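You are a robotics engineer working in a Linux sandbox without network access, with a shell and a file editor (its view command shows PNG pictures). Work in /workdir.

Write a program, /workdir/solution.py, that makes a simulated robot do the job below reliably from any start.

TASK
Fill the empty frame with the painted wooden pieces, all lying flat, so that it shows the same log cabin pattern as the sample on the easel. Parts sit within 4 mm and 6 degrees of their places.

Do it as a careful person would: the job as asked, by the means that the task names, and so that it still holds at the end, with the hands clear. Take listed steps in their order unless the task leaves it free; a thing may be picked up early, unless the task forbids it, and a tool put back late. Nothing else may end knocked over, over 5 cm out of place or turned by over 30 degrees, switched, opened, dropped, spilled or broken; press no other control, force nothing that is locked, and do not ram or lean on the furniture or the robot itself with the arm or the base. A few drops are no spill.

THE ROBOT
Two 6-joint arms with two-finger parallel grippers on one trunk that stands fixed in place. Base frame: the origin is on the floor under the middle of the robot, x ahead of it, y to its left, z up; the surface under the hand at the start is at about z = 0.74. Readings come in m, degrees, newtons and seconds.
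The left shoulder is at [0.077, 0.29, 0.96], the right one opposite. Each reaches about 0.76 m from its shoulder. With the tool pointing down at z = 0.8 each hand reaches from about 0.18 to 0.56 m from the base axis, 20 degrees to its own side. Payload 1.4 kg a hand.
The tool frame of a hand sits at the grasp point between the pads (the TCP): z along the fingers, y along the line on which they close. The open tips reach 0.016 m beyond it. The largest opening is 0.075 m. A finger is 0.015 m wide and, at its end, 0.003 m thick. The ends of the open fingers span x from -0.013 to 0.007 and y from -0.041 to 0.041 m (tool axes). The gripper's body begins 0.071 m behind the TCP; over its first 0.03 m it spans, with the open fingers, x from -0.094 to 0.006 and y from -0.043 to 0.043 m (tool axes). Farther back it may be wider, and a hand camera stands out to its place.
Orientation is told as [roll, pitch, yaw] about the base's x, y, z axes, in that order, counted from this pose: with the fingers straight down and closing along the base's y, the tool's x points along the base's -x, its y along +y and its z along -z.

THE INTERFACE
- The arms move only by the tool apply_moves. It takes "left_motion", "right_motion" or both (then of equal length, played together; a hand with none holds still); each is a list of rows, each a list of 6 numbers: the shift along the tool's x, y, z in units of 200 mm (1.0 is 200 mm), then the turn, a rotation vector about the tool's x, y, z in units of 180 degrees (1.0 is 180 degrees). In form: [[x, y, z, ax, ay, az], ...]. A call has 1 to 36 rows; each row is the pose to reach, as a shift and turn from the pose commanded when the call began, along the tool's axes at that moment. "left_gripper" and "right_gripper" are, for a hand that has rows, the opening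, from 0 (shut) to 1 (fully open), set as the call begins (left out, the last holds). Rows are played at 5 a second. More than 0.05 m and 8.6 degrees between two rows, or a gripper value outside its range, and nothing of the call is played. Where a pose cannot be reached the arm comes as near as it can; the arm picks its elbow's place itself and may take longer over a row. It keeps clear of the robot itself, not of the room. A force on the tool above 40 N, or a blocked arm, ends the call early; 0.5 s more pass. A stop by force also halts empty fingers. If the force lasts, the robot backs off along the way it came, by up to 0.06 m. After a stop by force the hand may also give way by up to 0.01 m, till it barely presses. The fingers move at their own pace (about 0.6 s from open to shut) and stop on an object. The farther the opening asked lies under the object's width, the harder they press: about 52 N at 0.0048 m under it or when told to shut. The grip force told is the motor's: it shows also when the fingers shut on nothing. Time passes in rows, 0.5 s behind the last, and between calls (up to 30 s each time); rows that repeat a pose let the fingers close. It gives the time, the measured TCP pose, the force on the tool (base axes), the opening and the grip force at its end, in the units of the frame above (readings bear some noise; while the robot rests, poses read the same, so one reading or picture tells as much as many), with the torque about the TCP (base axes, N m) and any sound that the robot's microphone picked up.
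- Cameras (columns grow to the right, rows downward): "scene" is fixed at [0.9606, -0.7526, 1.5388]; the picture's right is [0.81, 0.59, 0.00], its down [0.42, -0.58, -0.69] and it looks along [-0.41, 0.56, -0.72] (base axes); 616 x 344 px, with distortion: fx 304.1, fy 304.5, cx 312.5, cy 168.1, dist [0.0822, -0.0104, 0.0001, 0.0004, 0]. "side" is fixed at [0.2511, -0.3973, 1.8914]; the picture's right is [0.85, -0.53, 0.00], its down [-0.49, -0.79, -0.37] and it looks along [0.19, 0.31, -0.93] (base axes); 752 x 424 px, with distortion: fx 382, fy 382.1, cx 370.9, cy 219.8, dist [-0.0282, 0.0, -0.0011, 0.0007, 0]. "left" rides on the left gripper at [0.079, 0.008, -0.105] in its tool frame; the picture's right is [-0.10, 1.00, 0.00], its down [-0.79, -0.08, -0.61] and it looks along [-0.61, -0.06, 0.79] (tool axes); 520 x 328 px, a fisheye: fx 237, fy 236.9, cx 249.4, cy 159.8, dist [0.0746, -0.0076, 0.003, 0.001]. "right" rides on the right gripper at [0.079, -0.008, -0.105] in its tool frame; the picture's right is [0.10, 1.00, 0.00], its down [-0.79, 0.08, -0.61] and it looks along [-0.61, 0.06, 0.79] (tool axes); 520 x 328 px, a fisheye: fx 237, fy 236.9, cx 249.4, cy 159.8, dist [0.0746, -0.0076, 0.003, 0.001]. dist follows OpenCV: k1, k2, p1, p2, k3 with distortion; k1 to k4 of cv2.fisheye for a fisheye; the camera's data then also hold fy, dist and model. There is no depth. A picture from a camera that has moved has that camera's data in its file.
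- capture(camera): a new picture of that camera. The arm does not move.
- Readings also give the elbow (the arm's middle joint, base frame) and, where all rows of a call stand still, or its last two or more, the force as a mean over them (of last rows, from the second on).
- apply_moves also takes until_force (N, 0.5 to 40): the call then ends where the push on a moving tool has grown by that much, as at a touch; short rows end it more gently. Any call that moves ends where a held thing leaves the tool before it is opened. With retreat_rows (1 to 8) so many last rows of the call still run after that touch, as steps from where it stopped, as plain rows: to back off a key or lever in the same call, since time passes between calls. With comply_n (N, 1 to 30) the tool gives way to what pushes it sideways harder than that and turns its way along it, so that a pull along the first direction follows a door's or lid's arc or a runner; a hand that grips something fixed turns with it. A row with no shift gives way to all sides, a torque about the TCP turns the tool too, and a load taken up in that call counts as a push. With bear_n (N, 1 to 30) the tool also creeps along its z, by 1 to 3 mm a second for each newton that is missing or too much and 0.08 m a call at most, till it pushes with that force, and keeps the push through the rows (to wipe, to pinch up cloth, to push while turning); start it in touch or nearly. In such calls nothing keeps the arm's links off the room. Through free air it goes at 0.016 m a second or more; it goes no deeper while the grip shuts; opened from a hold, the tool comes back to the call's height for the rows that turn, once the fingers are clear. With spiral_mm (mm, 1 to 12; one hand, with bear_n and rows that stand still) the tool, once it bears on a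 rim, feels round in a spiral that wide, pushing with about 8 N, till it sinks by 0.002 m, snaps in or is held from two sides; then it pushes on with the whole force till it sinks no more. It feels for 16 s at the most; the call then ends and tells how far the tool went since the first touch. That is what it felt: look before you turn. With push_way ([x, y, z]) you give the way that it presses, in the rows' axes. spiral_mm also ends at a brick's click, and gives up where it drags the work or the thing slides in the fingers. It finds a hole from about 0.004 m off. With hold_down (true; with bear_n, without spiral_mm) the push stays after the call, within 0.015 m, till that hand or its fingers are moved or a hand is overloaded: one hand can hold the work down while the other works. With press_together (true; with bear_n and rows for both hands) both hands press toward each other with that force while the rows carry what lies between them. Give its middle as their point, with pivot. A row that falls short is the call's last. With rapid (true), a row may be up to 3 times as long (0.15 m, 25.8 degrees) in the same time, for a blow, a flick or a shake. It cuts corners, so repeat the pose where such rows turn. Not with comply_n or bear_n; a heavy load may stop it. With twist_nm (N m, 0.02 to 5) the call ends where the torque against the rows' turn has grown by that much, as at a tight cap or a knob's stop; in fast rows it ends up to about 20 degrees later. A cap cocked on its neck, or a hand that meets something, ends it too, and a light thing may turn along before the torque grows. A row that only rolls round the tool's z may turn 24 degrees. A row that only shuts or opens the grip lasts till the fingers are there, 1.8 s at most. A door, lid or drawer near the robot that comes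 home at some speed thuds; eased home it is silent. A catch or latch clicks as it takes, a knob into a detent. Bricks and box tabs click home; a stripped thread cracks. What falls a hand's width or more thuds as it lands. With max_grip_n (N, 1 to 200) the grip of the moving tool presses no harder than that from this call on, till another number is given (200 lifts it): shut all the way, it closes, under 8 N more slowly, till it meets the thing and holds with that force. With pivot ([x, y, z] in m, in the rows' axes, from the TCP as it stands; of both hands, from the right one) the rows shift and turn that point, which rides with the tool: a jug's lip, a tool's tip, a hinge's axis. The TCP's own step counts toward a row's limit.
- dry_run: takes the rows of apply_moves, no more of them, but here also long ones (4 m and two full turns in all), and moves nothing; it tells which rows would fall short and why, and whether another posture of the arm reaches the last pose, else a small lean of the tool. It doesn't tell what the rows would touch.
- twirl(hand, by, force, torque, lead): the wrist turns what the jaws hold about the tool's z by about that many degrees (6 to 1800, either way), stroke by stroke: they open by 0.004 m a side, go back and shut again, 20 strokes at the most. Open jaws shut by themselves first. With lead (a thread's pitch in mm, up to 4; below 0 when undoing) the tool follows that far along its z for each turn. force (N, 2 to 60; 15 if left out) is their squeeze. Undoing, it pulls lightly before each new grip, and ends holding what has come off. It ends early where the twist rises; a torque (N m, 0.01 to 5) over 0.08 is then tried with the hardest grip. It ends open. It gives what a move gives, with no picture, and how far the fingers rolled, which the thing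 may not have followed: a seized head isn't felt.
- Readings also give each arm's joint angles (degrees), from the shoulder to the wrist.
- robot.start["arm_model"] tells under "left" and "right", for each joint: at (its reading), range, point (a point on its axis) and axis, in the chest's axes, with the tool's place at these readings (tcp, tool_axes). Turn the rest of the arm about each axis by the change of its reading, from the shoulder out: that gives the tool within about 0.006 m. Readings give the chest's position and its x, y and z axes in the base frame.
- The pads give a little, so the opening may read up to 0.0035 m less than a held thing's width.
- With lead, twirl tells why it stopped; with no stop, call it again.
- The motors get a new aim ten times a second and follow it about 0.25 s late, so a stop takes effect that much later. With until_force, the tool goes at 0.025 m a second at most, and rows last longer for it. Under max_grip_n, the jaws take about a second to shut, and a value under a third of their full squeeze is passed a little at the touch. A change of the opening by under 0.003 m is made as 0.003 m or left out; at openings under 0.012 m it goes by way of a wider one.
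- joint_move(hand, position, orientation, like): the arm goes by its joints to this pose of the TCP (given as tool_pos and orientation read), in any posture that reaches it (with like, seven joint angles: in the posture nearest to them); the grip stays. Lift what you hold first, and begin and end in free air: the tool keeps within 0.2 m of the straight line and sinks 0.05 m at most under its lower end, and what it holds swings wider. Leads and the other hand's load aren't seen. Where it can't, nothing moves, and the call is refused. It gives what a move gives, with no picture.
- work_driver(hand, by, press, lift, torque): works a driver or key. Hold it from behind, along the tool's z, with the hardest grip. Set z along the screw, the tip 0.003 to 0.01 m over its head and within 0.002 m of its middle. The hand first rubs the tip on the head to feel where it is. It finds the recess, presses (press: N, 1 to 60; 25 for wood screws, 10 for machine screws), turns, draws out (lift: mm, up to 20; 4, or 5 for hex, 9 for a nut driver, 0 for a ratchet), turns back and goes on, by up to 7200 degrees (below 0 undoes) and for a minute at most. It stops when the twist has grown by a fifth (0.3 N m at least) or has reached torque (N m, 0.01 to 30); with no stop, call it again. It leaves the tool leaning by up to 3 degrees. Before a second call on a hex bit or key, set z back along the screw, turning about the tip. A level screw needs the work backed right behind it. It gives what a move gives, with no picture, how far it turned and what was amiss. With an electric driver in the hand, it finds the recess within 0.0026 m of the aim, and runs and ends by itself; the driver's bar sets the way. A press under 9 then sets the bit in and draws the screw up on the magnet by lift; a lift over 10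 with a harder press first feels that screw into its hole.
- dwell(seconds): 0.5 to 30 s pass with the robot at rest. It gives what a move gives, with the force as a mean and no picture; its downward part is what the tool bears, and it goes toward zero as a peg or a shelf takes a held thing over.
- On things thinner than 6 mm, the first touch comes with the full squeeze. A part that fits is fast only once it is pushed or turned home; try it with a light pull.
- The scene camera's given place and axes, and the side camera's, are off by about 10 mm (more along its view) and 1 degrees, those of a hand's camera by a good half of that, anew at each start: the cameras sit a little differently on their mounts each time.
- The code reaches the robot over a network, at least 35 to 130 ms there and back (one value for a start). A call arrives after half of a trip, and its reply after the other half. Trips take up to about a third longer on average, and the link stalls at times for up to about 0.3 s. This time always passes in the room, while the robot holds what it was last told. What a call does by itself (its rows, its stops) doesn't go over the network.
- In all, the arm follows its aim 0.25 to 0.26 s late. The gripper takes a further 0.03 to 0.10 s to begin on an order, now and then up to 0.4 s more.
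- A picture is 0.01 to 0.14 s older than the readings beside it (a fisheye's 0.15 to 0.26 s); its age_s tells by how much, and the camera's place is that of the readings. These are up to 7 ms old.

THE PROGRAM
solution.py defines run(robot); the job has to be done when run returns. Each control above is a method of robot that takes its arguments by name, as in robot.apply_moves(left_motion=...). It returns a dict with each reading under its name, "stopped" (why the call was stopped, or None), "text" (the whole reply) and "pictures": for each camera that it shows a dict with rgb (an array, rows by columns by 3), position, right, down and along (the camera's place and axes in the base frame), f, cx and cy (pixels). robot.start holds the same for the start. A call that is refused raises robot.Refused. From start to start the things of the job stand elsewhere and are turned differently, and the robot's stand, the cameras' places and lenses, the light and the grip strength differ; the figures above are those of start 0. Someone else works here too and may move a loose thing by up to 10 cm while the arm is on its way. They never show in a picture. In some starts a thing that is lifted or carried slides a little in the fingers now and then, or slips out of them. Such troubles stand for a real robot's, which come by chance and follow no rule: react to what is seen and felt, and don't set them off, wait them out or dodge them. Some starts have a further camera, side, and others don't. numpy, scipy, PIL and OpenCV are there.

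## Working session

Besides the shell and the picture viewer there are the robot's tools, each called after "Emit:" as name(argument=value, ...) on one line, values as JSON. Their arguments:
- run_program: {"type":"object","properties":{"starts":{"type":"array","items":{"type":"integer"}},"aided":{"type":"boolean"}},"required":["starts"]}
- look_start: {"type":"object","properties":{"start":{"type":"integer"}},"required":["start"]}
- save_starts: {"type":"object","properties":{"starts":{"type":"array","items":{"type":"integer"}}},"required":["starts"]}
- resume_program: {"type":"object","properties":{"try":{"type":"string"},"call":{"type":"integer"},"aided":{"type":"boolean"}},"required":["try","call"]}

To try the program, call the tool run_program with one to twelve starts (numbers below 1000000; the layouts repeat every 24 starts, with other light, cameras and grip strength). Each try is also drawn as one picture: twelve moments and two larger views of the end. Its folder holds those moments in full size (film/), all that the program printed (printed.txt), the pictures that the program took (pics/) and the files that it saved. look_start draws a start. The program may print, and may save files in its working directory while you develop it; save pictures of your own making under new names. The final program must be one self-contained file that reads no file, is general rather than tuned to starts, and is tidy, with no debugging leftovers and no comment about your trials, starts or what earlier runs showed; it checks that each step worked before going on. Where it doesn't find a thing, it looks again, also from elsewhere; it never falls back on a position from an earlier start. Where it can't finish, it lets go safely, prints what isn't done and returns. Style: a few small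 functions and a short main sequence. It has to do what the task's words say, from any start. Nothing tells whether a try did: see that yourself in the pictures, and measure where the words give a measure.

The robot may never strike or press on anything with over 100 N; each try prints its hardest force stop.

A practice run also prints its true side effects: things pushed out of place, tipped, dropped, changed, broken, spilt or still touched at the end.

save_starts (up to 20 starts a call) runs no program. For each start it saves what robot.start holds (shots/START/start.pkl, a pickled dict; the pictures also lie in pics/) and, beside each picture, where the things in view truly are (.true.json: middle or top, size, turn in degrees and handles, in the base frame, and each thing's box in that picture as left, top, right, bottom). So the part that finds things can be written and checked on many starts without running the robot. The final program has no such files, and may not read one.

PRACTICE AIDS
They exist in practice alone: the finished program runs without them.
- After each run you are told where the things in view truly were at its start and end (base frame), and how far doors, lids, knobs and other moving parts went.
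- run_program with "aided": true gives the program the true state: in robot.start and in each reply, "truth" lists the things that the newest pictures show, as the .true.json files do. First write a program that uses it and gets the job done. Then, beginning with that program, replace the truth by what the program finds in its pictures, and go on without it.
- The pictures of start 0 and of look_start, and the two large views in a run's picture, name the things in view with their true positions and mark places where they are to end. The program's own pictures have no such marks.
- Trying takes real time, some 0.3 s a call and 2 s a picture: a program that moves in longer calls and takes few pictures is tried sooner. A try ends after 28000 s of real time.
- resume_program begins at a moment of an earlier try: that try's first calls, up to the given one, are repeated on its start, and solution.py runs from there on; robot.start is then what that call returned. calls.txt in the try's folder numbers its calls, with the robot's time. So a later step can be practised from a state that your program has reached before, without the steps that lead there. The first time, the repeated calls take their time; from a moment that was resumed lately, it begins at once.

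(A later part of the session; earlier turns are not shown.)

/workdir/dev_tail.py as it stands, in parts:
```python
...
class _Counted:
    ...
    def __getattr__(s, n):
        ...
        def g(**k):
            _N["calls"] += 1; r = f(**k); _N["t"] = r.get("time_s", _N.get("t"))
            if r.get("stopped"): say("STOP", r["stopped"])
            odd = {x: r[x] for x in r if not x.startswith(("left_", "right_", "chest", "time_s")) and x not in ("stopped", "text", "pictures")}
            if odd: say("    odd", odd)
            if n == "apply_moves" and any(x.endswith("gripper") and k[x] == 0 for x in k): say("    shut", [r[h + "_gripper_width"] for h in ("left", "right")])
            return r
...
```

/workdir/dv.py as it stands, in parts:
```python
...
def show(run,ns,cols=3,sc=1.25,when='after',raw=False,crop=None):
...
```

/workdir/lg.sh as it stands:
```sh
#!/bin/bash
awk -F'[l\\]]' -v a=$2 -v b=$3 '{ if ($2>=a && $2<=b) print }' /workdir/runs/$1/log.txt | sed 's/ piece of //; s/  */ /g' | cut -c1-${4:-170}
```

Emit:
run_program(starts=[0,1,15,23,7,8,10,11,12,14])

```text
start 0: the program ran to its end; ended at 1018 s after 614 calls; force stops 0; side effects: none; picture: runs/027_start0/film.png
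truly, at the start (base frame, m): empty frame middle [0.483, -0.151, 0.747], turned 179.0 degrees; red wooden square middle [0.427, 0.007, 0.749], turned -127.0 degrees; white wooden strip middle [0.558, -0.508, 0.749], turned -44.0 degrees; white wooden strip middle [0.505, 0.035, 0.749], turned -19.0 degrees; green wooden strip middle [0.294, 0.014, 0.749], turned 48.0 degrees; green wooden strip middle [0.46, 0.349, 0.749], turned -97.0 degrees; yellow wooden strip middle [0.327, 0.178, 0.749], turned -20.0 degrees; yellow wooden strip middle [0.526, -0.399, 0.749], turned -106.0 degrees; blue wooden strip middle [0.605, 0.385, 0.749], turned 80.0 degrees; blue wooden strip middle [0.424, -0.347, 0.749], turned 69.0 degrees; pink wooden strip middle [0.691, -0.086, 0.749], turned -43.0 degrees; pink wooden strip middle [0.547, -0.611, 0.749], turned 128.0 degrees; purple wooden strip middle [0.548, 0.163, 0.749], turned 116.0 degrees; purple wooden strip middle [0.692, -0.181, 0.749], turned -9.0 degrees; cream wooden strip middle [0.69, 0.155, 0.749], turned -153.0 degrees; cream wooden strip middle [0.57, -0.3, 0.749], turned -6.0 degrees
truly, at the end (base frame, m): empty frame middle [0.487, -0.147, 0.747], turned 178.0 degrees; red wooden square middle [0.488, -0.145, 0.755], turned -92.0 degrees; white wooden strip middle [0.515, -0.146, 0.755], turned 88.0 degrees; white wooden strip middle [0.496, -0.173, 0.755], turned -2.0 degrees; green wooden strip middle [0.461, -0.153, 0.755], turned 88.0 degrees; green wooden strip middle [0.488, -0.118, 0.755], turned -2.0 degrees; yellow wooden strip middle [0.533, -0.147, 0.755], turned -92.0 degrees; yellow wooden strip middle [0.495, -0.19, 0.755], turned 178.0 degrees; blue wooden strip middle [0.443, -0.153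, 0.755], turned -92.0 degrees; blue wooden strip middle [0.489, -0.101, 0.755], turned -2.0 degrees; pink wooden strip middle [0.551, -0.148, 0.755], turned 88.0 degrees; pink wooden strip middle [0.495, -0.209, 0.755], turned 178.0 degrees; purple wooden strip middle [0.425, -0.152, 0.755], turned 88.0 degrees; purple wooden strip middle [0.49, -0.083, 0.755], turned -2.0 degrees; cream wooden strip middle [0.569, -0.149, 0.755], turned -92.0 degrees; cream wooden strip middle [0.493, -0.227, 0.755], turned -2.0 degrees

start 1: the program ran to its end; ended at 1239 s after 746 calls; force stops 0; side effects: none; picture: runs/027_start1/film.png
truly, at the start (base frame, m): empty frame middle [0.569, -0.139, 0.747], turned 11.0 degrees; red wooden square middle [0.31, 0.06, 0.749], turned -125.0 degrees; white wooden strip middle [0.322, -0.182, 0.749], turned -141.0 degrees; white wooden strip middle [0.566, 0.069, 0.749], turned -141.0 degrees; green wooden strip middle [0.313, 0.2, 0.749], turned -22.0 degrees; green wooden strip middle [0.499, 0.038, 0.749], turned -98.0 degrees; yellow wooden strip middle [0.372, 0.119, 0.749], turned -83.0 degrees; yellow wooden strip middle [0.449, -0.612, 0.749], turned -85.0 degrees; blue wooden strip middle [0.375, -0.052, 0.749], turned -119.0 degrees; blue wooden strip middle [0.665, -0.357, 0.749], turned 155.0 degrees; pink wooden strip middle [0.33, -0.3, 0.749], turned -69.0 degrees; pink wooden strip middle [0.323, -0.503, 0.749], turned 113.0 degrees; purple wooden strip middle [0.507, 0.351, 0.749], turned -57.0 degrees; purple wooden strip middle [0.476, -0.434, 0.749], turned 0.0 degrees; cream wooden strip middle [0.506, 0.193, 0.749], turned 138.0 degrees; cream wooden strip middle [0.464, -0.334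, 0.749], turned 35.0 degrees
truly, at the end (base frame, m): empty frame middle [0.576, -0.136, 0.747], turned 10.0 degrees; red wooden square middle [0.577, -0.134, 0.755], turned -170.0 degrees; white wooden strip middle [0.604, -0.129, 0.755], turned 100.0 degrees; white wooden strip middle [0.591, -0.159, 0.755], turned -170.0 degrees; green wooden strip middle [0.552, -0.148, 0.755], turned 100.0 degrees; green wooden strip middle [0.572, -0.108, 0.755], turned -170.0 degrees; yellow wooden strip middle [0.621, -0.126, 0.755], turned -80.0 degrees; yellow wooden strip middle [0.594, -0.177, 0.755], turned 10.0 degrees; blue wooden strip middle [0.535, -0.151, 0.755], turned -80.0 degrees; blue wooden strip middle [0.569, -0.09, 0.755], turned -170.0 degrees; pink wooden strip middle [0.639, -0.123, 0.755], turned -80.0 degrees; pink wooden strip middle [0.597, -0.195, 0.755], turned -170.0 degrees; purple wooden strip middle [0.517, -0.155, 0.755], turned -80.0 degrees; purple wooden strip middle [0.566, -0.073, 0.755], turned 10.0 degrees; cream wooden strip middle [0.656, -0.12, 0.755], turned 100.0 degrees; cream wooden strip middle [0.6, -0.213, 0.755], turned 10.0 degrees

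start 15: the program ran to its end; ended at 1068 s after 693 calls; force stops 0; side effects: none; picture: runs/027_start15/film.png
truly, at the start (base frame, m): empty frame middle [0.437, -0.395, 0.747], turned -134.0 degrees; red wooden square middle [0.617, -0.239, 0.749], turned 132.0 degrees; white wooden strip middle [0.312, -0.263, 0.749], turned 21.0 degrees; white wooden strip middle [0.623, -0.067, 0.749], turned 163.0 degrees; green wooden strip middle [0.718, -0.373, 0.749], turned -115.0 degrees; green wooden strip middle [0.762, -0.099, 0.749], turned -114.0 degrees; yellow wooden strip middle [0.493, -0.154, 0.749], turned -42.0 degrees; yellow wooden strip middle [0.389, -0.561, 0.749], turned 144.0 degrees; blue wooden strip middle [0.74, -0.041, 0.749], turned -124.0 degrees; blue wooden strip middle [0.132, -0.673, 0.749], turned 83.0 degrees; pink wooden strip middle [0.104, -0.485, 0.749], turned 27.0 degrees; pink wooden strip middle [0.187, -0.806, 0.749], turned -84.0 degrees; purple wooden strip middle [0.363, -0.071, 0.749], turned 163.0 degrees; purple wooden strip middle [0.199, -0.556, 0.749], turned -61.0 degrees; cream wooden strip middle [0.763, -0.222, 0.749], turned 47.0 degrees; cream wooden strip middle [0.24, -0.496, 0.749], turned -42.0 degrees
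truly, at the end (base frame, m): empty frame middle [0.443, -0.396, 0.747], turned -134.0 degrees; red wooden square middle [0.445, -0.395, 0.755], turned 46.0 degrees; white wooden strip middle [0.464, -0.414, 0.755], turned 46.0 degrees; white wooden strip middle [0.433, -0.421, 0.755], turned 136.0 degrees; green wooden strip middle [0.42, -0.383, 0.755], turned 46.0 degrees; green wooden strip middle [0.464, -0.376, 0.755], turned 136.0 degrees; yellow wooden strip middle [0.477, -0.427, 0.755], turned 46.0 degrees; yellow wooden strip middle [0.42, -0.434, 0.755], turned 136.0 degrees; blue wooden strip middle [0.406, -0.371, 0.755], turned -134.0 degrees; blue wooden strip middle [0.476, -0.363, 0.755], turned 136.0 degrees; pink wooden strip middle [0.49, -0.439, 0.755], turned -134.0 degrees; pink wooden strip middle [0.406, -0.446, 0.755], turned -44.0 degrees; purple wooden strip middle [0.392, -0.357, 0.755], turned -134.0 degrees; purple wooden strip middle [0.487, -0.349, 0.755], turned -44.0 degrees; cream wooden strip middle [0.503, -0.452, 0.755], turned 46.0 degrees; cream wooden strip middle [0.393, -0.458, 0.755], turned -44.0 degrees

start 23: the program ran to its end; ended at 1008 s after 624 calls; force stops 0; side effects: none; picture: runs/027_start23/film.png
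truly, at the start (base frame, m): empty frame middle [0.514, -0.147, 0.747], turned -110.0 degrees; red wooden square middle [0.698, 0.181, 0.749], turned 57.0 degrees; white wooden strip middle [0.437, -0.432, 0.749], turned -46.0 degrees; white wooden strip middle [0.741, 0.114, 0.749], turned -7.0 degrees; green wooden strip middle [0.612, 0.166, 0.749], turned 164.0 degrees; green wooden strip middle [0.523, 0.366, 0.749], turned -49.0 degrees; yellow wooden strip middle [0.459, 0.385, 0.749], turned -99.0 degrees; yellow wooden strip middle [0.529, -0.452, 0.749], turned -4.0 degrees; blue wooden strip middle [0.351, 0.169, 0.749], turned -120.0 degrees; blue wooden strip middle [0.301, -0.16, 0.749], turned 29.0 degrees; pink wooden strip middle [0.434, -0.373, 0.749], turned -179.0 degrees; pink wooden strip middle [0.564, -0.587, 0.749], turned -17.0 degrees; purple wooden strip middle [0.527, 0.058, 0.749], turned 5.0 degrees; purple wooden strip middle [0.674, -0.345, 0.749], turned 172.0 degrees; cream wooden strip middle [0.487, 0.284, 0.749], turned -16.0 degrees; cream wooden strip middle [0.245, -0.434, 0.749], turned -136.0 degrees
truly, at the end (base frame, m): empty frame middle [0.519, -0.144, 0.747], turned -109.0 degrees; red wooden square middle [0.521, -0.143, 0.755], turned 161.0 degrees; white wooden strip middle [0.547, -0.152, 0.755], turned 71.0 degrees; white wooden strip middle [0.52, -0.171, 0.755], turned 160.0 degrees; green wooden strip middle [0.492, -0.142, 0.755], turned -110.0 degrees; green wooden strip middle [0.53, -0.118, 0.755], turned -19.0 degrees; yellow wooden strip middle [0.563, -0.158, 0.755], turned 71.0 degrees; yellow wooden strip middle [0.514, -0.188, 0.755], turned -20.0 degrees; blue wooden strip middle [0.475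, -0.137, 0.755], turned -110.0 degrees; blue wooden strip middle [0.535, -0.1, 0.755], turned -19.0 degrees; pink wooden strip middle [0.58, -0.164, 0.755], turned -109.0 degrees; pink wooden strip middle [0.508, -0.206, 0.755], turned -20.0 degrees; purple wooden strip middle [0.457, -0.131, 0.755], turned 71.0 degrees; purple wooden strip middle [0.54, -0.083, 0.755], turned 161.0 degrees; cream wooden strip middle [0.597, -0.17, 0.755], turned -109.0 degrees; cream wooden strip middle [0.501, -0.222, 0.755], turned 161.0 degrees

start 7: the program ran to its end; ended at 1216 s after 689 calls; force stops 0; side effects: none; picture: runs/027_start7/film.png
truly, at the start (base frame, m): empty frame middle [0.536, 0.061, 0.747], turned -88.0 degrees; red wooden square middle [0.533, 0.313, 0.749], turned -68.0 degrees; white wooden strip middle [0.712, -0.351, 0.749], turned -22.0 degrees; white wooden strip middle [0.418, 0.223, 0.749], turned -4.0 degrees; green wooden strip middle [0.445, 0.304, 0.749], turned 5.0 degrees; green wooden strip middle [0.39, 0.396, 0.749], turned 83.0 degrees; yellow wooden strip middle [0.29, 0.247, 0.749], turned -60.0 degrees; yellow wooden strip middle [0.22, -0.02, 0.749], turned -180.0 degrees; blue wooden strip middle [0.766, 0.254, 0.749], turned -123.0 degrees; blue wooden strip middle [0.5, -0.505, 0.749], turned 146.0 degrees; pink wooden strip middle [0.311, -0.36, 0.749], turned -109.0 degrees; pink wooden strip middle [0.461, -0.412, 0.749], turned 2.0 degrees; purple wooden strip middle [0.616, 0.474, 0.749], turned -159.0 degrees; purple wooden strip middle [0.636, -0.274, 0.749], turned 178.0 degrees; cream wooden strip middle [0.388, 0.516, 0.749], turned -14.0 degrees; cream wooden strip middle [0.462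, -0.2, 0.749], turned 35.0 degrees
truly, at the end (base frame, m): empty frame middle [0.537, 0.061, 0.747], turned -88.0 degrees; red wooden square middle [0.538, 0.063, 0.755], turned -88.0 degrees; white wooden strip middle [0.565, 0.064, 0.755], turned 92.0 degrees; white wooden strip middle [0.548, 0.036, 0.755], turned 2.0 degrees; green wooden strip middle [0.512, 0.053, 0.755], turned -88.0 degrees; green wooden strip middle [0.537, 0.09, 0.755], turned 2.0 degrees; yellow wooden strip middle [0.583, 0.065, 0.755], turned 92.0 degrees; yellow wooden strip middle [0.549, 0.019, 0.755], turned -178.0 degrees; blue wooden strip middle [0.494, 0.052, 0.755], turned 92.0 degrees; blue wooden strip middle [0.537, 0.108, 0.755], turned 2.0 degrees; pink wooden strip middle [0.601, 0.065, 0.755], turned 92.0 degrees; pink wooden strip middle [0.549, 0.0, 0.755], turned 2.0 degrees; purple wooden strip middle [0.475, 0.052, 0.755], turned 92.0 degrees; purple wooden strip middle [0.535, 0.126, 0.755], turned 2.0 degrees; cream wooden strip middle [0.619, 0.064, 0.755], turned -88.0 degrees; cream wooden strip middle [0.55, -0.019, 0.755], turned 1.0 degrees

start 8: the program ran to its end; ended at 1124 s after 663 calls; force stops 0; side effects: none; picture: runs/027_start8/film.png
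truly, at the start (base frame, m): empty frame middle [0.548, 0.05, 0.747], turned -93.0 degrees; red wooden square middle [0.503, 0.249, 0.749], turned 76.0 degrees; white wooden strip middle [0.404, -0.154, 0.749], turned -142.0 degrees; white wooden strip middle [0.572, 0.262, 0.749], turned -74.0 degrees; green wooden strip middle [0.368, 0.5, 0.749], turned 114.0 degrees; green wooden strip middle [0.561, 0.555, 0.749], turned 153.0 degrees; yellow wooden strip middle [0.359, 0.223, 0.749], turned -163.0 degrees; yellow wooden strip middle [0.362, -0.044, 0.749], turned 164.0 degrees; blue wooden strip middle [0.423, 0.401, 0.749], turned -168.0 degrees; blue wooden strip middle [0.742, -0.185, 0.749], turned 24.0 degrees; pink wooden strip middle [0.589, -0.151, 0.749], turned 12.0 degrees; pink wooden strip middle [0.518, -0.313, 0.749], turned -178.0 degrees; purple wooden strip middle [0.753, 0.227, 0.749], turned -56.0 degrees; purple wooden strip middle [0.297, -0.362, 0.749], turned 88.0 degrees; cream wooden strip middle [0.581, 0.384, 0.749], turned 135.0 degrees; cream wooden strip middle [0.553, -0.201, 0.749], turned 4.0 degrees
truly, at the end (base frame, m): empty frame middle [0.548, 0.05, 0.747], turned -93.0 degrees; red wooden square middle [0.55, 0.051, 0.755], turned 87.0 degrees; white wooden strip middle [0.577, 0.05, 0.755], turned -93.0 degrees; white wooden strip middle [0.557, 0.024, 0.755], turned -3.0 degrees; green wooden strip middle [0.522, 0.044, 0.755], turned 87.0 degrees; green wooden strip middle [0.551, 0.079, 0.755], turned 177.0 degrees; yellow wooden strip middle [0.594, 0.049, 0.755], turned -93.0 degrees; yellow wooden strip middle [0.556, 0.006, 0.755], turned 177.0 degrees; blue wooden strip middle [0.504, 0.045, 0.755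], turned 87.0 degrees; blue wooden strip middle [0.551, 0.097, 0.755], turned 177.0 degrees; pink wooden strip middle [0.612, 0.049, 0.755], turned 87.0 degrees; pink wooden strip middle [0.555, -0.012, 0.755], turned 177.0 degrees; purple wooden strip middle [0.486, 0.046, 0.755], turned -93.0 degrees; purple wooden strip middle [0.552, 0.114, 0.755], turned 177.0 degrees; cream wooden strip middle [0.63, 0.048, 0.755], turned 87.0 degrees; cream wooden strip middle [0.553, -0.03, 0.755], turned -3.0 degrees

start 10: the program ran to its end; ended at 1816 s after 1121 calls; force stops 0; side effects: none; picture: runs/027_start10/film.png
truly, at the start (base frame, m): empty frame middle [0.415, -0.038, 0.747], turned 89.0 degrees; red wooden square middle [0.259, 0.276, 0.749], turned -164.0 degrees; white wooden strip middle [0.502, -0.215, 0.749], turned 15.0 degrees; white wooden strip middle [0.387, 0.239, 0.749], turned -143.0 degrees; green wooden strip middle [0.341, 0.423, 0.749], turned -139.0 degrees; green wooden strip middle [0.591, 0.43, 0.749], turned -117.0 degrees; yellow wooden strip middle [0.374, 0.166, 0.749], turned -160.0 degrees; yellow wooden strip middle [0.467, -0.321, 0.749], turned 139.0 degrees; blue wooden strip middle [0.467, 0.33, 0.749], turned 162.0 degrees; blue wooden strip middle [0.44, -0.497, 0.749], turned 142.0 degrees; pink wooden strip middle [0.682, -0.088, 0.749], turned -2.0 degrees; pink wooden strip middle [0.665, -0.387, 0.749], turned 140.0 degrees; purple wooden strip middle [0.591, 0.279, 0.749], turned 48.0 degrees; purple wooden strip middle [0.359, -0.3, 0.749], turned -93.0 degrees; cream wooden strip middle [0.601, 0.513, 0.749], turned -167.0 degrees; cream wooden strip middle [0.636, -0.183, 0.749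], turned -8.0 degrees
truly, at the end (base frame, m): empty frame middle [0.414, -0.037, 0.747], turned 88.0 degrees; red wooden square middle [0.404, -0.036, 0.755], turned 175.0 degrees; white wooden strip middle [0.431, -0.037, 0.755], turned 84.0 degrees; white wooden strip middle [0.409, -0.064, 0.755], turned 177.0 degrees; green wooden strip middle [0.375, -0.044, 0.755], turned 83.0 degrees; green wooden strip middle [0.409, -0.008, 0.755], turned 178.0 degrees; yellow wooden strip middle [0.45, -0.038, 0.755], turned 81.0 degrees; yellow wooden strip middle [0.407, -0.082, 0.755], turned 177.0 degrees; blue wooden strip middle [0.357, -0.043, 0.755], turned 83.0 degrees; blue wooden strip middle [0.412, 0.009, 0.755], turned 178.0 degrees; pink wooden strip middle [0.469, -0.038, 0.755], turned 81.0 degrees; pink wooden strip middle [0.405, -0.099, 0.755], turned 178.0 degrees; purple wooden strip middle [0.337, -0.043, 0.755], turned -96.0 degrees; purple wooden strip middle [0.415, 0.027, 0.755], turned 178.0 degrees; cream wooden strip middle [0.487, -0.039, 0.755], turned 81.0 degrees; cream wooden strip middle [0.421, -0.118, 0.755], turned -2.0 degrees
Not done: the cream piece of 144 mm is not in its place.
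Not done: the pink piece of 108 mm is not in its place.
Not done: the yellow piece of 72 mm is not in its place.
Not done: the green piece of 72 mm is not in its place.
Not done: the white piece of 36 mm is not in its place.
Not done: the red piece of 36 mm is not in its place.
Not done: the white piece of 54 mm is not in its place.
Not done: the green piece of 54 mm is not in its place.
Not done: the yellow piece of 90 mm is not in its place.
Not done: the blue piece of 90 mm is not in its place.
Not done: the pink piece of 126 mm is not in its place.
Not done: the purple piece of 126 mm is not in its place.
Not done: the teal piece of 162 mm is not in its place.

start 11: the program ran to its end; ended at 1229 s after 726 calls; force stops 0; side effects: none; picture: runs/027_start11/film.png
truly, at the start (base frame, m): empty frame middle [0.551, 0.07, 0.747], turned -93.0 degrees; red wooden square middle [0.716, 0.304, 0.749], turned 82.0 degrees; white wooden strip middle [0.416, -0.199, 0.749], turned 107.0 degrees; white wooden strip middle [0.68, 0.494, 0.749], turned 119.0 degrees; green wooden strip middle [0.386, 0.316, 0.749], turned 43.0 degrees; green wooden strip middle [0.59, 0.38, 0.749], turned -62.0 degrees; yellow wooden strip middle [0.357, 0.191, 0.749], turned -107.0 degrees; yellow wooden strip middle [0.524, -0.263, 0.749], turned 64.0 degrees; blue wooden strip middle [0.472, 0.368, 0.749], turned 92.0 degrees; blue wooden strip middle [0.464, -0.127, 0.749], turned -18.0 degrees; pink wooden strip middle [0.585, -0.107, 0.749], turned 26.0 degrees; pink wooden strip middle [0.414, -0.32, 0.749], turned 33.0 degrees; purple wooden strip middle [0.549, 0.284, 0.749], turned -2.0 degrees; purple wooden strip middle [0.352, -0.056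, 0.749], turned -63.0 degrees; cream wooden strip middle [0.42, 0.554, 0.749], turned -28.0 degrees; cream wooden strip middle [0.749, -0.151, 0.749], turned -149.0 degrees
truly, at the end (base frame, m): empty frame middle [0.551, 0.071, 0.747], turned -93.0 degrees; red wooden square middle [0.553, 0.072, 0.755], turned -3.0 degrees; white wooden strip middle [0.58, 0.071, 0.755], turned 87.0 degrees; white wooden strip middle [0.56, 0.045, 0.755], turned 177.0 degrees; green wooden strip middle [0.526, 0.065, 0.755], turned -93.0 degrees; green wooden strip middle [0.554, 0.099, 0.755], turned -3.0 degrees; yellow wooden strip middle [0.598, 0.07, 0.755], turned -93.0 degrees; yellow wooden strip middle [0.559, 0.027, 0.755], turned -3.0 degrees; blue wooden strip middle [0.507, 0.066, 0.755], turned -93.0 degrees; blue wooden strip middle [0.555, 0.117, 0.755], turned -3.0 degrees; pink wooden strip middle [0.615, 0.069, 0.755], turned 87.0 degrees; pink wooden strip middle [0.558, 0.009, 0.755], turned -3.0 degrees; purple wooden strip middle [0.489, 0.066, 0.755], turned -93.0 degrees; purple wooden strip middle [0.556, 0.135, 0.755], turned -3.0 degrees; cream wooden strip middle [0.633, 0.067, 0.755], turned 87.0 degrees; cream wooden strip middle [0.749, -0.151, 0.749], turned -149.0 degrees
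Not done: the cream piece of 162 mm is not in its place.
Not done: the teal piece of 162 mm is not in its place.

start 12: the program ran to its end; ended at 1011 s after 614 calls; force stops 0; side effects: none; picture: runs/027_start12/film.png
truly, at the start (base frame, m): empty frame middle [0.51, -0.04, 0.747], turned -86.0 degrees; red wooden square middle [0.242, 0.237, 0.749], turned -141.0 degrees; white wooden strip middle [0.311, -0.422, 0.749], turned 175.0 degrees; white wooden strip middle [0.407, 0.144, 0.749], turned 8.0 degrees; green wooden strip middle [0.561, 0.322, 0.749], turned -47.0 degrees; green wooden strip middle [0.651, 0.175, 0.749], turned 47.0 degrees; yellow wooden strip middle [0.215, 0.156, 0.749], turned 179.0 degrees; yellow wooden strip middle [0.588, -0.23, 0.749], turned 93.0 degrees; blue wooden strip middle [0.449, 0.341, 0.749], turned -97.0 degrees; blue wooden strip middle [0.727, -0.24, 0.749], turned 32.0 degrees; pink wooden strip middle [0.307, -0.066, 0.749], turned -126.0 degrees; pink wooden strip middle [0.377, -0.31, 0.749], turned 151.0 degrees; purple wooden strip middle [0.49, 0.258, 0.749], turned 171.0 degrees; purple wooden strip middle [0.507, -0.302, 0.749], turned -69.0 degrees; cream wooden strip middle [0.665, 0.436, 0.749], turned -139.0 degrees; cream wooden strip middle [0.326, -0.222, 0.749], turned -10.0 degrees
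truly, at the end (base frame, m): empty frame middle [0.515, -0.04, 0.747], turned -85.0 degrees; red wooden square middle [0.516, -0.038, 0.755], turned 5.0 degrees; white wooden strip middle [0.543, -0.036, 0.755], turned 95.0 degrees; white wooden strip middle [0.527, -0.064, 0.755], turned 5.0 degrees; green wooden strip middle [0.49, -0.049, 0.755], turned -85.0 degrees; green wooden strip middle [0.514, -0.011, 0.755], turned -175.0 degrees; yellow wooden strip middle [0.561, -0.034, 0.755], turned -85.0 degrees; yellow wooden strip middle [0.529, -0.082, 0.755], turned -175.0 degrees; blue wooden strip middle [0.472, -0.051, 0.755], turned 95.0 degrees; blue wooden strip middle [0.512, 0.007, 0.755], turned -175.0 degrees; pink wooden strip middle [0.579, -0.033, 0.755], turned 95.0 degrees; pink wooden strip middle [0.53, -0.1, 0.755], turned -175.0 degrees; purple wooden strip middle [0.454, -0.053, 0.755], turned 95.0 degrees; purple wooden strip middle [0.511, 0.024, 0.755], turned 5.0 degrees; cream wooden strip middle [0.596, -0.032, 0.755], turned 95.0 degrees; cream wooden strip middle [0.532, -0.118, 0.755], turned 5.0 degrees

start 14: the program ran to its end; ended at 1209 s after 717 calls; force stops 0; side effects: none; picture: runs/027_start14/film.png
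truly, at the start (base frame, m): empty frame middle [0.57, -0.059, 0.747], turned 175.0 degrees; red wooden square middle [0.482, 0.245, 0.749], turned -131.0 degrees; white wooden strip middle [0.406, -0.279, 0.749], turned 171.0 degrees; white wooden strip middle [0.387, 0.001, 0.749], turned 172.0 degrees; green wooden strip middle [0.45, 0.383, 0.749], turned 60.0 degrees; green wooden strip middle [0.668, 0.435, 0.749], turned 36.0 degrees; yellow wooden strip middle [0.303, 0.343, 0.749], turned 99.0 degrees; yellow wooden strip middle [0.679, -0.391, 0.749], turned 112.0 degrees; blue wooden strip middle [0.507, 0.142, 0.749], turned 73.0 degrees; blue wooden strip middle [0.434, -0.339, 0.749], turned 9.0 degrees; pink wooden strip middle [0.545, -0.27, 0.749], turned 88.0 degrees; pink wooden strip middle [0.549, -0.498, 0.749], turned 168.0 degrees; purple wooden strip middle [0.305, 0.121, 0.749], turned -46.0 degrees; purple wooden strip middle [0.645, -0.261, 0.749], turned 118.0 degrees; cream wooden strip middle [0.479, 0.299, 0.749], turned 3.0 degrees; cream wooden strip middle [0.339, -0.123, 0.749], turned -114.0 degrees
truly, at the end (base frame, m): empty frame middle [0.576, -0.06, 0.747], turned 176.0 degrees; red wooden square middle [0.577, -0.058, 0.755], turned 85.0 degrees; white wooden strip middle [0.604, -0.06, 0.755], turned 85.0 degrees; white wooden strip middle [0.584, -0.086, 0.755], turned 175.0 degrees; green wooden strip middle [0.55, -0.066, 0.755], turned 85.0 degrees; green wooden strip middle [0.579, -0.031, 0.755], turned -4.0 degrees; yellow wooden strip middle [0.622, -0.063, 0.755], turned -94.0 degrees; yellow wooden strip middle [0.582, -0.105, 0.755], turned 175.0 degrees; blue wooden strip middle [0.532, -0.064,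 0.755], turned 85.0 degrees; blue wooden strip middle [0.581, -0.013, 0.755], turned -4.0 degrees; pink wooden strip middle [0.64, -0.064, 0.755], turned 86.0 degrees; pink wooden strip middle [0.581, -0.122, 0.755], turned 175.0 degrees; purple wooden strip middle [0.514, -0.063, 0.755], turned -95.0 degrees; purple wooden strip middle [0.58, 0.005, 0.755], turned -4.0 degrees; cream wooden strip middle [0.657, -0.067, 0.755], turned 86.0 degrees; cream wooden strip middle [0.578, -0.141, 0.755], turned 175.0 degrees
```

```bash
cd /workdir && ./ev.sh 027 && ls runs/027_start10 && grep -h odd runs/027_start*/log.txt | sed 's/\[c[0-9]* l[0-9]*\]//' | cut -c1-150 | sort | uniq -c | sort -rn | head
```

```text
027_start0 l0 tea180: Pr(30,0,-87) R Pr(0,0,-18) {STOP stopped in row 7 (right hand): the held thing left the tool; the commanded pose is no}!7 find@7 Pr(0,0,-18) S. | l16 cre144: Pl(40,0,-73)!18 find@18 Pr(50,0,-53) R Pr(10,0,-38) S. | l32 pur144: Pr(-30,0,51) S[2,2;4,2]>[2,2;4,3] nr0y+11[3,3;1,2]>[2,2;1,2] | l150 cre162: Pr(-10,0,11) S[4,4;-0,0] nr0x+12.>[3,3;-0,1] nr0x+11. | audit [] {end t 1018.3 cpu 63}
027_start1 l0 tea180: Pl(0,-22,-28)!1 Pl(0,-22,-28)!2 find@2 Pl(-10,-12,30) R Pr(10,0,-47) S[3,3;1,-0]>. | l33 cre144: Pl(0,0,9) R Pr(10,0,-2) S90[92,92;3,4 z2,5 r-2] nr10x+45[53,54;6,6] nr24x+45[16,18;4,4] nr24x+25[-0,-1;2,2]>[-1,-1;2,2] | l61 pin108: Pr(0,0,-9) S80[79,79;2,2 z2,4 r-3] nr12x+45[40,42;2,2] nr24x+45[3,4;1,1]>[2,4;1,1] nr24x+12. | l85 yel72: Pr(10,0,-20) S60[60,60;3,3 z4,2 r-0] nr12x+45[22,22;1,1 z4,1 r0] nr12x+30. | l109 whi36: Pr(0,0,0) S40[40,40;4,4] nr12x+45[2,1;5,5]>[1,1;4,4] nr12y+12. | l130 whi54: Pr(30,0,-24) S[0,0;3,3]>[-0,-0;3,3] nr12y+10[0,0;2,3]>[0,0;2,2] nr12y+10[-0,-0;3,3]>[-0,-0;2,2] | l186 pur126: Pl(0,0,-0) R Pr(0,0,0) S[-1,-1;0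,1 z4,-1 r-4]>. | l198 cre162: Pr(10,0,-29) S[5,5;0,1] nr0x+12[3,3;0,1] nr0x+11[2,2;0,1] | l213 tea162: Pr(20,0,14) S[3,2;-0,-0 z8,2 r22]>[2,2;2,2 z6,-9 r19] nr20x+13[1,-1;4,4]>[0,-1;2,2 z5,2 r11] nr11x+10[0,-0;0,0 z4,6 r12]>[1,0;0,0 z7,6 r15] nr14x+11[1,-0;-2,-2 z4,0 r6]>. | audit [] {end t 1238.7 cpu 97}
027_start10 l0 tea180: Pl(0,0,-18) S[-1,-0;-0,-0 z5,-1 r-2]>. | l21 pin108: Pr(-30,-10,53) R Pr(-10,0,2) R Pr(0,0,18) S. | l45 yel72: Pl(10,0,-29) S.>[-0,-0;2,2] nr0y+10[-1,-1;2,2]>. | l109 pin126: Pr(-30,0,33) S.>[3,3;0,0] nl12x+11.>[3,3;0,1] nl12x+11.>[3,3;1,0] | l131 cre162: Pr(-20,0,40) S[6,6;1,2]>[15,15;0,1] nr0x+22[-8,-8;1,1 z4,-4 r-3] shover4x-65? nr12x+45[43,43;4,5] nr11x+45[13,13;6,11 z5,16 r13] Pr(-10,0,-61)!149>[13,13;1,2] nr0x+22[1,1;3,3 z8,-4 r-2]>[8,8;3,3] nr0x+17[3,3;2,4]>[4,4;2,4] nr0y+13[3,3;2,1]>[4,4;-0,1] | l164 tea162: Pr(-10,0,-7) S? S? R Pl(0,0,-9) S? S? R Pr(10,0,-20) S? S? R Pl(10,0,-20) S? S? R shovel0y+65? Pl(-10,0,-7) S? S? R Pl(20,0,-49) S? S? R Pr(-20,0,-5) S? S? R Pr(30,0,-15) S? S? R shover12y-60? Pr(0,0,-18) S? S? R Pr(-20,0,40) S? S? R Pr(-20,0,58) S[0,1;2,2 z8,0 r2]>[1,1;-3,-3 z18,18 r-1] Pr(-20,0,76) R Pr(-20,0,58) R shover0x+64? Pr(-20,0,58) S? S? R Pl(30,0,-78) R Pl(30,0,-78) R Pl(30,0,-78) R shovel0y- | audit ['cream144', 'pink108', 'yellow72', 'green72', 'white36', 'red36', 'white54', 'green54', 'yellow90', 'blue90', 'pink126', 'purple126', 'teal162'] | l328 cre144: FAIL | audit ['cream144', 'pink108', 'yellow72', 'green72', 'white36', 'red36', 'white54', 'green54', 'yellow90', 'blue90', 'pink126', 'purple126', 'teal162'] | l332 cre144: FAIL | audit ['cream144', 'pink108', 'yellow72', 'green72', 'white36', 'red36', 'white54', 'green54', 'yellow90', 'blue90', 'pink126', 'purple126', 'teal162'] {end t 1816.2 cpu 291}
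027_start11  {map: missing ['cream162']} find@0 | l29 cre144: Pl(20,0,-4) S70[72,71;5,5 z6,1 r0] nl23x+45[23,23;0,0] nl24x+31[41,41;5,5] nl24x+45[7,3;5,5]>[6,3;6,6] nl34x+14[1,1;6,6]>[-1,-0;6,6] nl44y+16. | l58 pin108: Pr(20,0,-31) R Pl(-10,0,20) S50[48,47;4,4] nl24x+45[11,8;4,4] nl24x+18[-1,-1;4,4]>[-0,-1;4,4] nr44y+13[-2,-2;0,0]>. | l88 yel72: Pl(-10,0,29) S30[32,31;0,0] nl24x+39[-0,6;0,0]>[-1,10;-0,1] nl24x+16[-0,3;-0,-0]>. | l109 whi36: Pr(0,0,0) R Pl(-20,0,13)!115 find@115 Pl(-20,0,13) S.>[14,14;-2,-2] FAIL | audit ['white36', 'red36', 'white54', 'green54', 'yellow90', 'blue90', 'pink126', 'purple126', 'cream162', 'teal162'] | l127 whi36: | l140 whi54: shovel52x-64? Pl(-10,-22,22) R Pl(-20,0,13) S. | l190 cre162: find@190 FAIL | audit ['cream162', 'teal162'] | l216 cre162: find@216 FAIL | audit ['cream162', 'teal162'] {end t 1228.8 cpu 98}
027_start12 l7 cre144: Pl(30,0,-60) S60[63,63;2,2] nr24x+45[26,25;5,5] nr24x+41. | l27 pin108: Pr(-10,0,20) S40[36,36;3,3] nr24x+44[6,2;3,3]>[10,-1;2,2] nr24x+16[3,0;2,2]>[3,-0;2,2] nr24x+11. | l96 red36: Pr(20,0,-13)!98 Pl(0,0,9) R Pr(0,-10,0) S. | l124 yel90: Pr(0,-12,0) R Pr(-10,0,20) S.>[0,0;1,2] nr24y+9. | l161 cre162: Pr(-10,0,11) S[4,4;0,2]>[4,4;0,1] nr0x+11.>[3,3;0,1] nr0x+11. | audit [] {end t 1011.3 cpu 71}
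027_start14 l0 tea180: Pl(30,0,-51) S[1,2;-1,0 z8,-0 r1]>[2,2;-0,1 z8,-0 r0] nl14x+14. | l13 cre144: Pl(0,0,0) R Pr(20,0,-4) S80[79,80;2,2] nr24x+45[41,43;2,2] nr34x+45[4,3;2,2]>[5,4;2,2] nr34x+13[-1,1;5,5]>[-1,-0;2,2] | l47 pin108: Pr(20,0,-22) S50[48,48;4,4] nr34x+45[7,11;2,2] nr34x+18[-2,-0;2,2]>[-1,-1;2,2] | l90 whi36: Pr(20,0,-13) S20[20,20;-0,-0] nr24x+28[2,1;-1,-1]>[6,3;-0,-0] nr24x+13.>[3,0;-0,-0] nr24x+11. | l127 gre54: Pl(0,0,0) R Pr(20,0,-22) S[4,2;3,3]>[4,2;4,4] nr12x+10[-1,-1;3,3]>[-1,-1;4,4] nr12y+12. | l159 blu90: Pr(30,0,-42)!160 Pl(0,0,0)!161 Pl(0,0,0) R Pr(10,0,-29) S[-1,-1;2,2] nr12y+10. | l184 pur126: Pr(10,0,-20) S[4,2;3,3]>[4,2;2,2] nr0x+11.>[-1,-0;3,3] nr0y+11. | l199 cre162: Pr(10,0,-38) S[2,2;1,2]>[2,2;2,3] nr24y+10.>[2,2;2,2] | audit [] {end t 1208.9 cpu 82}
027_start15 l27 pin108: Pr(0,0,-45) S {STOP stopped in row 13 (right hand): the held thing left the tool; the commanded pose is n}? find@30 Pr(0,0,0) S. | l38 blu108: Pr(0,0,0) S.>[-1,-1;-0,2] nr0y+9. | l56 gre72: shover60x-25 {note swap green72}? shover52x-49 {note swap green72}? shover51x-25? shover52y+22? shover60x-24? shover60x-36? shover60x-38? Pr(50,-8,-38) R Pr(0,0,0) S. | l120 gre54: shover52x-49? Pr(10,-22,-22) R Pr(0,0,0) S[4,4;3,3]>[4,4;4,4] nr0x+12[1,0;4,4] nr0y+12[1,1;3,3]>[0,0;3,3] | l150 blu90: Pr(50,-14,-47) R Pr(0,0,0) S.>[2,2;2,2] nr0y+10[2,2;2,2]>. | l167 pin126: Pr(-10,0,20) S[2,2;3,2]>[3,3;3,2] nr0y+10[3,3;1,1] nr0x+11. | l182 pur126: Pr(0,0,-0) S[4,3;2,2] nr0x+11.>[1,1;2,2] | l193 cre162: Pr(0,0,9) S[5,5;0,1] nr0x+13[3,3;0,1]>[5,5;0,1] nr0x+13[2,2;0,1]>[4,4;0,1] nr0x+12.>[2,2;0,1] | audit [] {end t 1067.9 cpu 79}
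027_start23 l24 pur144: Pr(-20,0,67) S.>[3,3;-0,1] nr0x+10. | l42 blu108: Pr(10,0,-2) S.>[0,0;2,2] nr12y+10[-0,-0;4,4]>. | l137 pin126: Pr(-20,0,40) S[3,3;3,2] nr0y+10[3,3;-0,1]>[2,2;-0,2] nr0x+10. | l170 tea162: Pr(40,0,-82) R Pr(0,0,-9) S.>[2,2;1,1] nr0x+10[3,2;1,1]>. | audit [] {end t 1008.0 cpu 73}
027_start7 l7 cre144: Pl(-20,0,40) S90[94,94;3,3] nl24x+45[50,64;8,8] nl24x+45[30,20;2,3] nl34x+35[-1,-1;4,4]>[-0,1;4,4] nr34y+13[-1,-0;3,3]>[-0,-0;3,3] | l27 pur144: Pr(-20,0,31) R Pl(10,0,-20)!33 Pl(-10,0,20) S. | l40 pin108: Pr(-20,0,49) S60[60,60;3,3] nl24x+45[25,20;4,4] nl34x+31[0,-2;3,3]>[-1,-1;3,3] nr34y+12. | l131 blu90: shovel60y+55? shovel60y+57? shovel60x-61? Pl(40,-17,-46) R shovel0x+22? Pl(10,0,-20) S. | l171 cre162: Pr(20,0,-22) S[-3,-3;3,8 z2,10 r26]>[-0,0;4,7 z-0,10 r24] nr28x-13[-1,-0;2,12 z5,14 r30] Pr(20,0,-13)!185 find@185>[3,3;-0,2] nl12x+11. | audit [] {end t 1216.0 cpu 73}
027_start8 l7 cre144: Pl(-20,0,40) S90[92,92;4,4] nl24x+45[56,67;5,6] nl24x+45[28,19;7,7] nl34x+37[-0,-2;6,6]>[-0,-0;6,6] nr44y+15. | l39 pin108: Pr(20,0,-13) R Pl(-20,0,22) S50[50,50;3,3] nl24x+45[14,10;3,3] nl34x+20[-0,-1;3,3]>[-1,-1;4,4] nr44y+12. | l74 yel72: Pl(-10,0,29) S40[40,39;5,5] nl24x+45[2,-1;6,6]>[2,-0;6,6] nl34y+14[1,-1;3,3]>. | l95 whi36: Pr(0,0,0) R Pl(-20,0,13) {STOP stopped in row 7 (left hand): the held thing left the tool; the commanded pose is now}!102 find@102 Pl(-10,0,11) S30[32,31;0,0] nl24x+39[2,3;1,1]>[3,6;0,0] nl24x+13. | l118 red36: Pl(-10,0,11)!119 Pl(0,-10,0)!120 Pl(-10,0,11) S? S. | audit [] {end t 1124.4 cpu 71}
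calls.txt
dbg
film
film.png
glides.pkl
log.txt
pics
printed.txt
solution.py
   2470      odd {'taken': ''}
    216      odd {"right joints allow a turn about the tool's z of": [90.0, -150.0]}
    172      odd {"right joints allow a turn about the tool's z of": [180.0, -60.0]}
    148      odd {"right joints allow a turn about the tool's z of": [120.0, -120.0]}
    143      odd {"right joints allow a turn about the tool's z of": [100.0, -140.0]}
    106      odd {"left joints allow a turn about the tool's z of": [150.0, -90.0]}
    102      odd {"left joints allow a turn about the tool's z of": [70.0, -170.0]}
    102      odd {"left joints allow a turn about the tool's z of": [120.0, -120.0]}
     99      odd {"right joints allow a turn about the tool's z of": [170.0, -70.0]}
     98      odd {"right joints allow a turn about the tool's z of": [110.0, -130.0]}
```

View /workdir/runs/027_start10/film.png

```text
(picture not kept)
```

```bash
cd /workdir && sed -i 's/"stopped", "text", "pictures")}/"stopped", "text", "pictures", "taken") and "joints allow" not in x}/' dev_tail.py && grep -h odd runs/027_start*/log.txt | grep -v "joints allow\|'taken': ''" | sed 's/\[c[0-9]* l[0-9]*\]//' | cut -c1-200 | sort | uniq -c | sort -rn | head -5; sed -i 's/| sed/| grep -v odd | sed/' lg.sh; ./lg.sh 027_start10 131 146 190
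```

```text
[c466 l131] look l 0.39s frame 1 0.91 [407.7 -36.5] -1.0
[c466 l131] -> inspect True gaps [ 1.9 0.5 -0.3 0.8 0.5 0.4] roll 0.0 fit 0.77
[c466 l131] -> examine None gaps [ 1.9 0.4 -0. 0.8 0.4 0. ] roll 0.0 fit 0.77
[c466 l131] -> lay True gaps [ 1.9 0.4 -0. 0.8 0.4 0. ] roll 0.0 fit 0.77
[c466 l131] lay cream162 mm
[c466 l131] pick right cream162 mm tilt -20 roll 0 along 40
[c470 l132] look r 0.24s frame 0 0.00 [407.7 -36.5] -1.0
[c471 l132] glide [ 1.7 0.3 -40.9] miss [-0.5 0.7 0.8] [ 0.4 -0. 0. ] dq [-0.02, -0.35, 0.52, -0.29, -0.34, 0.09] 
[c472 l133] look r 0.25s frame 0 0.00 [407.7 -36.5] -1.0
[c473 l133] glide [ -0.2 0.6 -18.6] miss [-0.2 0.1 0.2] [-0.2 -0. 0.1] dq [0.09, -0.04, 0.02, 0.05, 0.21, -0.05] 
[c474 l133] shut [0.0747, 0.0166]
[c475 l133] glide [ 0. 0. 50.] miss [ 0.3 -0.5 -1.5] [ 0. 0.1 -0.1] dq [-0.07, 0.29, -0.22, 0.03, -0.02, 0.04] 
[c476 l134] look r 0.23s frame 0 0.00 [407.7 -36.5] -1.0 held 1 0.79 [ 31.8 -0.1 -30.3] [ -0. -19.6 179.8]
[c476 l134] -> pick True
[c476 l134] seat right cream162 mm short 0
[c478 l135] look r 0.57s frame 1 0.80 [407.6 -36.4] -1.0 held 1 0.79 [ 31.8 -0.1 -30.6] [ -0.1 -19.7 179.8]
[c479 l135] glide [ -1.2 1.7 -27.6] miss [-0.9 -0.6 -2.5] [-0.1 0.2 -0.2] dq [0.02, 0.32, 0.18, -0.25, 0.06, 0.18] 
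[c480 l136] look r 0.56s frame 1 0.78 [407.2 -36.8] -1.0 held 1 0.79 [ 31.8 -0.1 -30.4] [ -0.1 -19.7 179.8]
[c481 l136] glide [ 0.4 0.5 -11.5] miss [-1.2 -0.8 -1.4] [-0.1 0.1 0.2] dq [-0.0, 0.06, 0.3, -0.23, -0.02, -0.17] 
[c482 l136] glide [2.3 8.3 1.4] miss [-0.7 -2.3 -1.9] [-0.5 0.1 -0.4] dq [-0.04, 0.2, 0.19, -0.04, 0.48, 0.19] 
[c484 l136] glide [ 0. 0. 18.] miss [2.4 1. 1.5] [ 0.2 -0.3 -0. ] dq [-0.08, 0.0, -0.38, 0.02, -0.02, -0.05] 
[c485 l136] glide [ 0. 0. 30.] miss [ 0.5 -0.3 0.8] [ 0.2 -0.3 -0. ] dq [-0.09, -0.29, 0.27, -0.34, -0.02, -0.06] 
[c486 l137] look r 0.45s frame 1 0.82 [408.2 -38. ] -1.2
[c486 l137] -> seat None gaps [ 5.9 0.8 -0.8 5.9 1.6 -1.2] roll 3.4 fit 0.80
[c486 l137] examine cream162 mm
[c486 l137] inspect cream162 mm
[c488 l138] look r 0.39s frame 1 0.79 [407.7 -38.1] -1.2
[c488 l138] -> inspect True gaps [14. 0.9 -2.1 14. 1.8 -1.4] roll 2.9 fit 0.70
[c488 l138] -> examine None gaps [14.9 0.4 -0. 14.9 1.3 -0. ] roll 0.0 fit 0.70
[c488 l138] push cream162 mm right in lean 0 [22.4 0. -0. ]
[c490 l139] look r 0.44s frame 1 0.82 [407.4 -37.8] -1.2
[c491 l139] shut [0.0747, 0.0]
[c491 l139] glide [ 8.2 4.7 -35. ] miss [0.5 1. 0.3] [-0.1 -0.1 0.3] dq [0.2, 0.1, -0.29, 0.14, 0.13, -0.1] 
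[c492 l140] look r 0.41s frame 1 0.78 [407.4 -37.8] -1.3
[c493 l140] shut [0.0747, 0.0]
[c493 l140] glide [ -1. -1.4 -18.5] miss [ 0.4 0.1 -0. ] [ 0.1 0. -0.2] dq [-0.08, 0.04, -0.06, -0.0, -0.07, 0.12] 
[c494 l140] glide [22. -0.6 -0. ] miss [-8.7 -2.1 0.4] [-0.5 1.7 -0. ] dq [0.21, -0.11, 0.48, 1.35, -0.42, 0.22] 
[c495 l140] glide [-8. 0.2 20. ] miss [-0.2 0.9 -0.5] [ 0.2 -0. -0.1] dq [0.06, 0.02, 0.1, -0.24, -0.14, 0.17] 
[c496 l140] glide [ 0. 0. 30.] miss [1.9 0.2 0. ] [0. 0. 0.] dq [-0.13, 0.34, -0.53, 0.2, -0.0, -0.13] 
[c497 l141] look r 0.56s frame 1 0.79 [407.9 -37.7] -1.4
[c497 l141] -> push None gaps [-7.7 1.3 -4.3 -7.5 0.8 3.7] roll -2.7 fit 0.78
[c497 l141] push cream162 mm right out lean 4 [-64.9 -0.2 3.2]
[c499 l142] look r 0.39s frame 1 0.85 [408.3 -37.8] -1.4
[c500 l142] shut [0.0747, 0.0]
[c500 l142] glide [ -6.2 0.4 -38.8] miss [1.5 1.2 2.1] [ 0.2 -0.5 -0.2] dq [0.04, -0.03, -0.49, 0.04, 0.05, 0.22] 
[c501 l143] look r 0.34s frame 1 0.86 [408.1 -37.7] -1.3
[c502 l143] shut [0.0747, 0.0]
[c502 l143] glide [ -3. 2.1 -20.9] miss [1.1 1.1 0.6] [ 0.1 -0.3 0.1] dq [0.06, -0.03, -0.11, -0.2, 0.04, -0.04] 
[c503 l143] glide [-66. 0.3 2.7] miss [3.1 0.9 0.5] [ 0.4 -0.7 0. ] dq [-0.11, -0.2, 0.1, -0.75, 0.06, -0.15] 
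[c504 l143] glide [ 8. -0.2 19.6] miss [-0.1 -0.3 -1.9] [-0.1 0. 0.1] dq [0.0, 0.14, 0.21, -0.3, 0.06, -0.09] 
[c505 l143] glide [ 0. 0. 30.] miss [0.1 0.6 0.2] [-0.1 -0. 0. ] dq [0.08, 0.16, -0.31, 0.21, 0.08, 0.09] 
[c506 l144] look r 0.70s frame 0 0.38 [408.1 -37.7] -1.3
[c506 l144] -> push None
[c506 l144] push cream162 mm right in lean 12 [45. -0. -0.]
[c508 l145] look r 0.51s frame 1 0.78 [407.8 -37.5] -1.3
[c509 l145] glide [0. 0. 5.] miss [1.6 0.3 0.4] [ 0.4 -0.2 -0.1] dq [-0.25, -0.12, -0.03, -0.22, -0.13, -0.15] 
[c509 l145] -> push None gaps [43.1 4. -3.9 43.1 4.7 -3.8] roll 11.0 fit 0.67
[c509 l145] push cream162 mm right in lean 11 [45. -0. 0.]
[c511 l146] look r 0.53s frame 1 0.76 [407.8 -37.6] -1.3
[c512 l146] shut [0.0747, 0.0]
[c512 l146] glide [ 2.1 -0.3 -37.7] miss [-0.2 -0.6 0.2] [-0.2 -0.2 -0.2] dq [0.09, -0.07, 0.09, 0.01, 0.29, 0.28] 
```

```bash
cd /workdir && export OMP_NUM_THREADS=1 OPENBLAS_NUM_THREADS=1 && cat dv.py && python dv.py 027_start10 136 137 138 139 140 141
```

```text
from off import *
def world_of(run,snap):
    M=pickle.load(open(f'runs/{run}/dbg/map.pkl','rb')); rb=Rb(); rb.start=load(0)[0]; w=World(rb)
    w.sample=M['sample']; w.easel=easel_boxes(w.sample); w.table=M['table'].astype(np.float32)
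    for a,g in zip(w.arms,M['mounts']): a.given_mount=g
    restore(w,snap if snap is not None else M['snap']); return w,M
def restore(w,s):
    w.state[:]=s['state']; w.cov=s['cov'].astype(float)
    for b,(par,k,play) in zip(w.bodies,s['b']): b.parent={None:None,'frame':w.frame,'right':w.arms[0],'left':w.arms[1]}[par]; b.known=k; b.play=play
    for a,x in zip(w.arms,s['arms']): a.q,a.q_seen,a.opening,a.balance,a.friction,a.sag,a.aim=x
def mkview(w,side,q,opening,png,lens):
    v=View.__new__(View); v.arm=w.arms[side=='left']; v.q=q; v.opening=opening; v.rgb=cv2.imdecode(png,1); v.size=np.array(v.rgb.shape[1::-1]); v.focal,v.centre,v.lens=lens; v.label(); return v
def get(run,n,when='after'):
    d=pickle.load(open(f'runs/{run}/dbg/{n:03d}.pkl','rb')); w,M=world_of(run,d[when]); v=mkview(w,d['side'],d['q'],d['opening'],d['png'],d['lens'])
    for b,s,f in zip(w.bodies,d['seen'],d['fit']): b.seen=s; b.fit=f
    return w,v
def show(run,ns,cols=3,sc=1.25,when='after',raw=False,crop=None):
    ims=[]
    for n in ns:
        w,v=get(run,n,when)
        if raw:
            for b in w.bodies: b.known=False
        im=overlay(w,v,sc)
        if crop: im=im[int(crop[1]*sc):int(crop[3]*sc),int(crop[0]*sc):int(crop[2]*sc)].copy()
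        cv2.putText(im,str(n),(4,18),0,.6,(255,255,0),2); ims.append(im)
    tile(ims,cols)
if __name__=='__main__':
    ns=list(map(int,sys.argv[2:])); show(sys.argv[1],ns,3 if len(ns)>4 else 2,1.0 if len(ns)>4 else 1.4)
```

```bash
cd /workdir && export OMP_NUM_THREADS=1 OPENBLAS_NUM_THREADS=1 && python -c "
from dv import *
show('027_start10',[137,138,139,140,141,142],3,1.7,crop=(130,20,400,260))"
```

```text
(no output)
```

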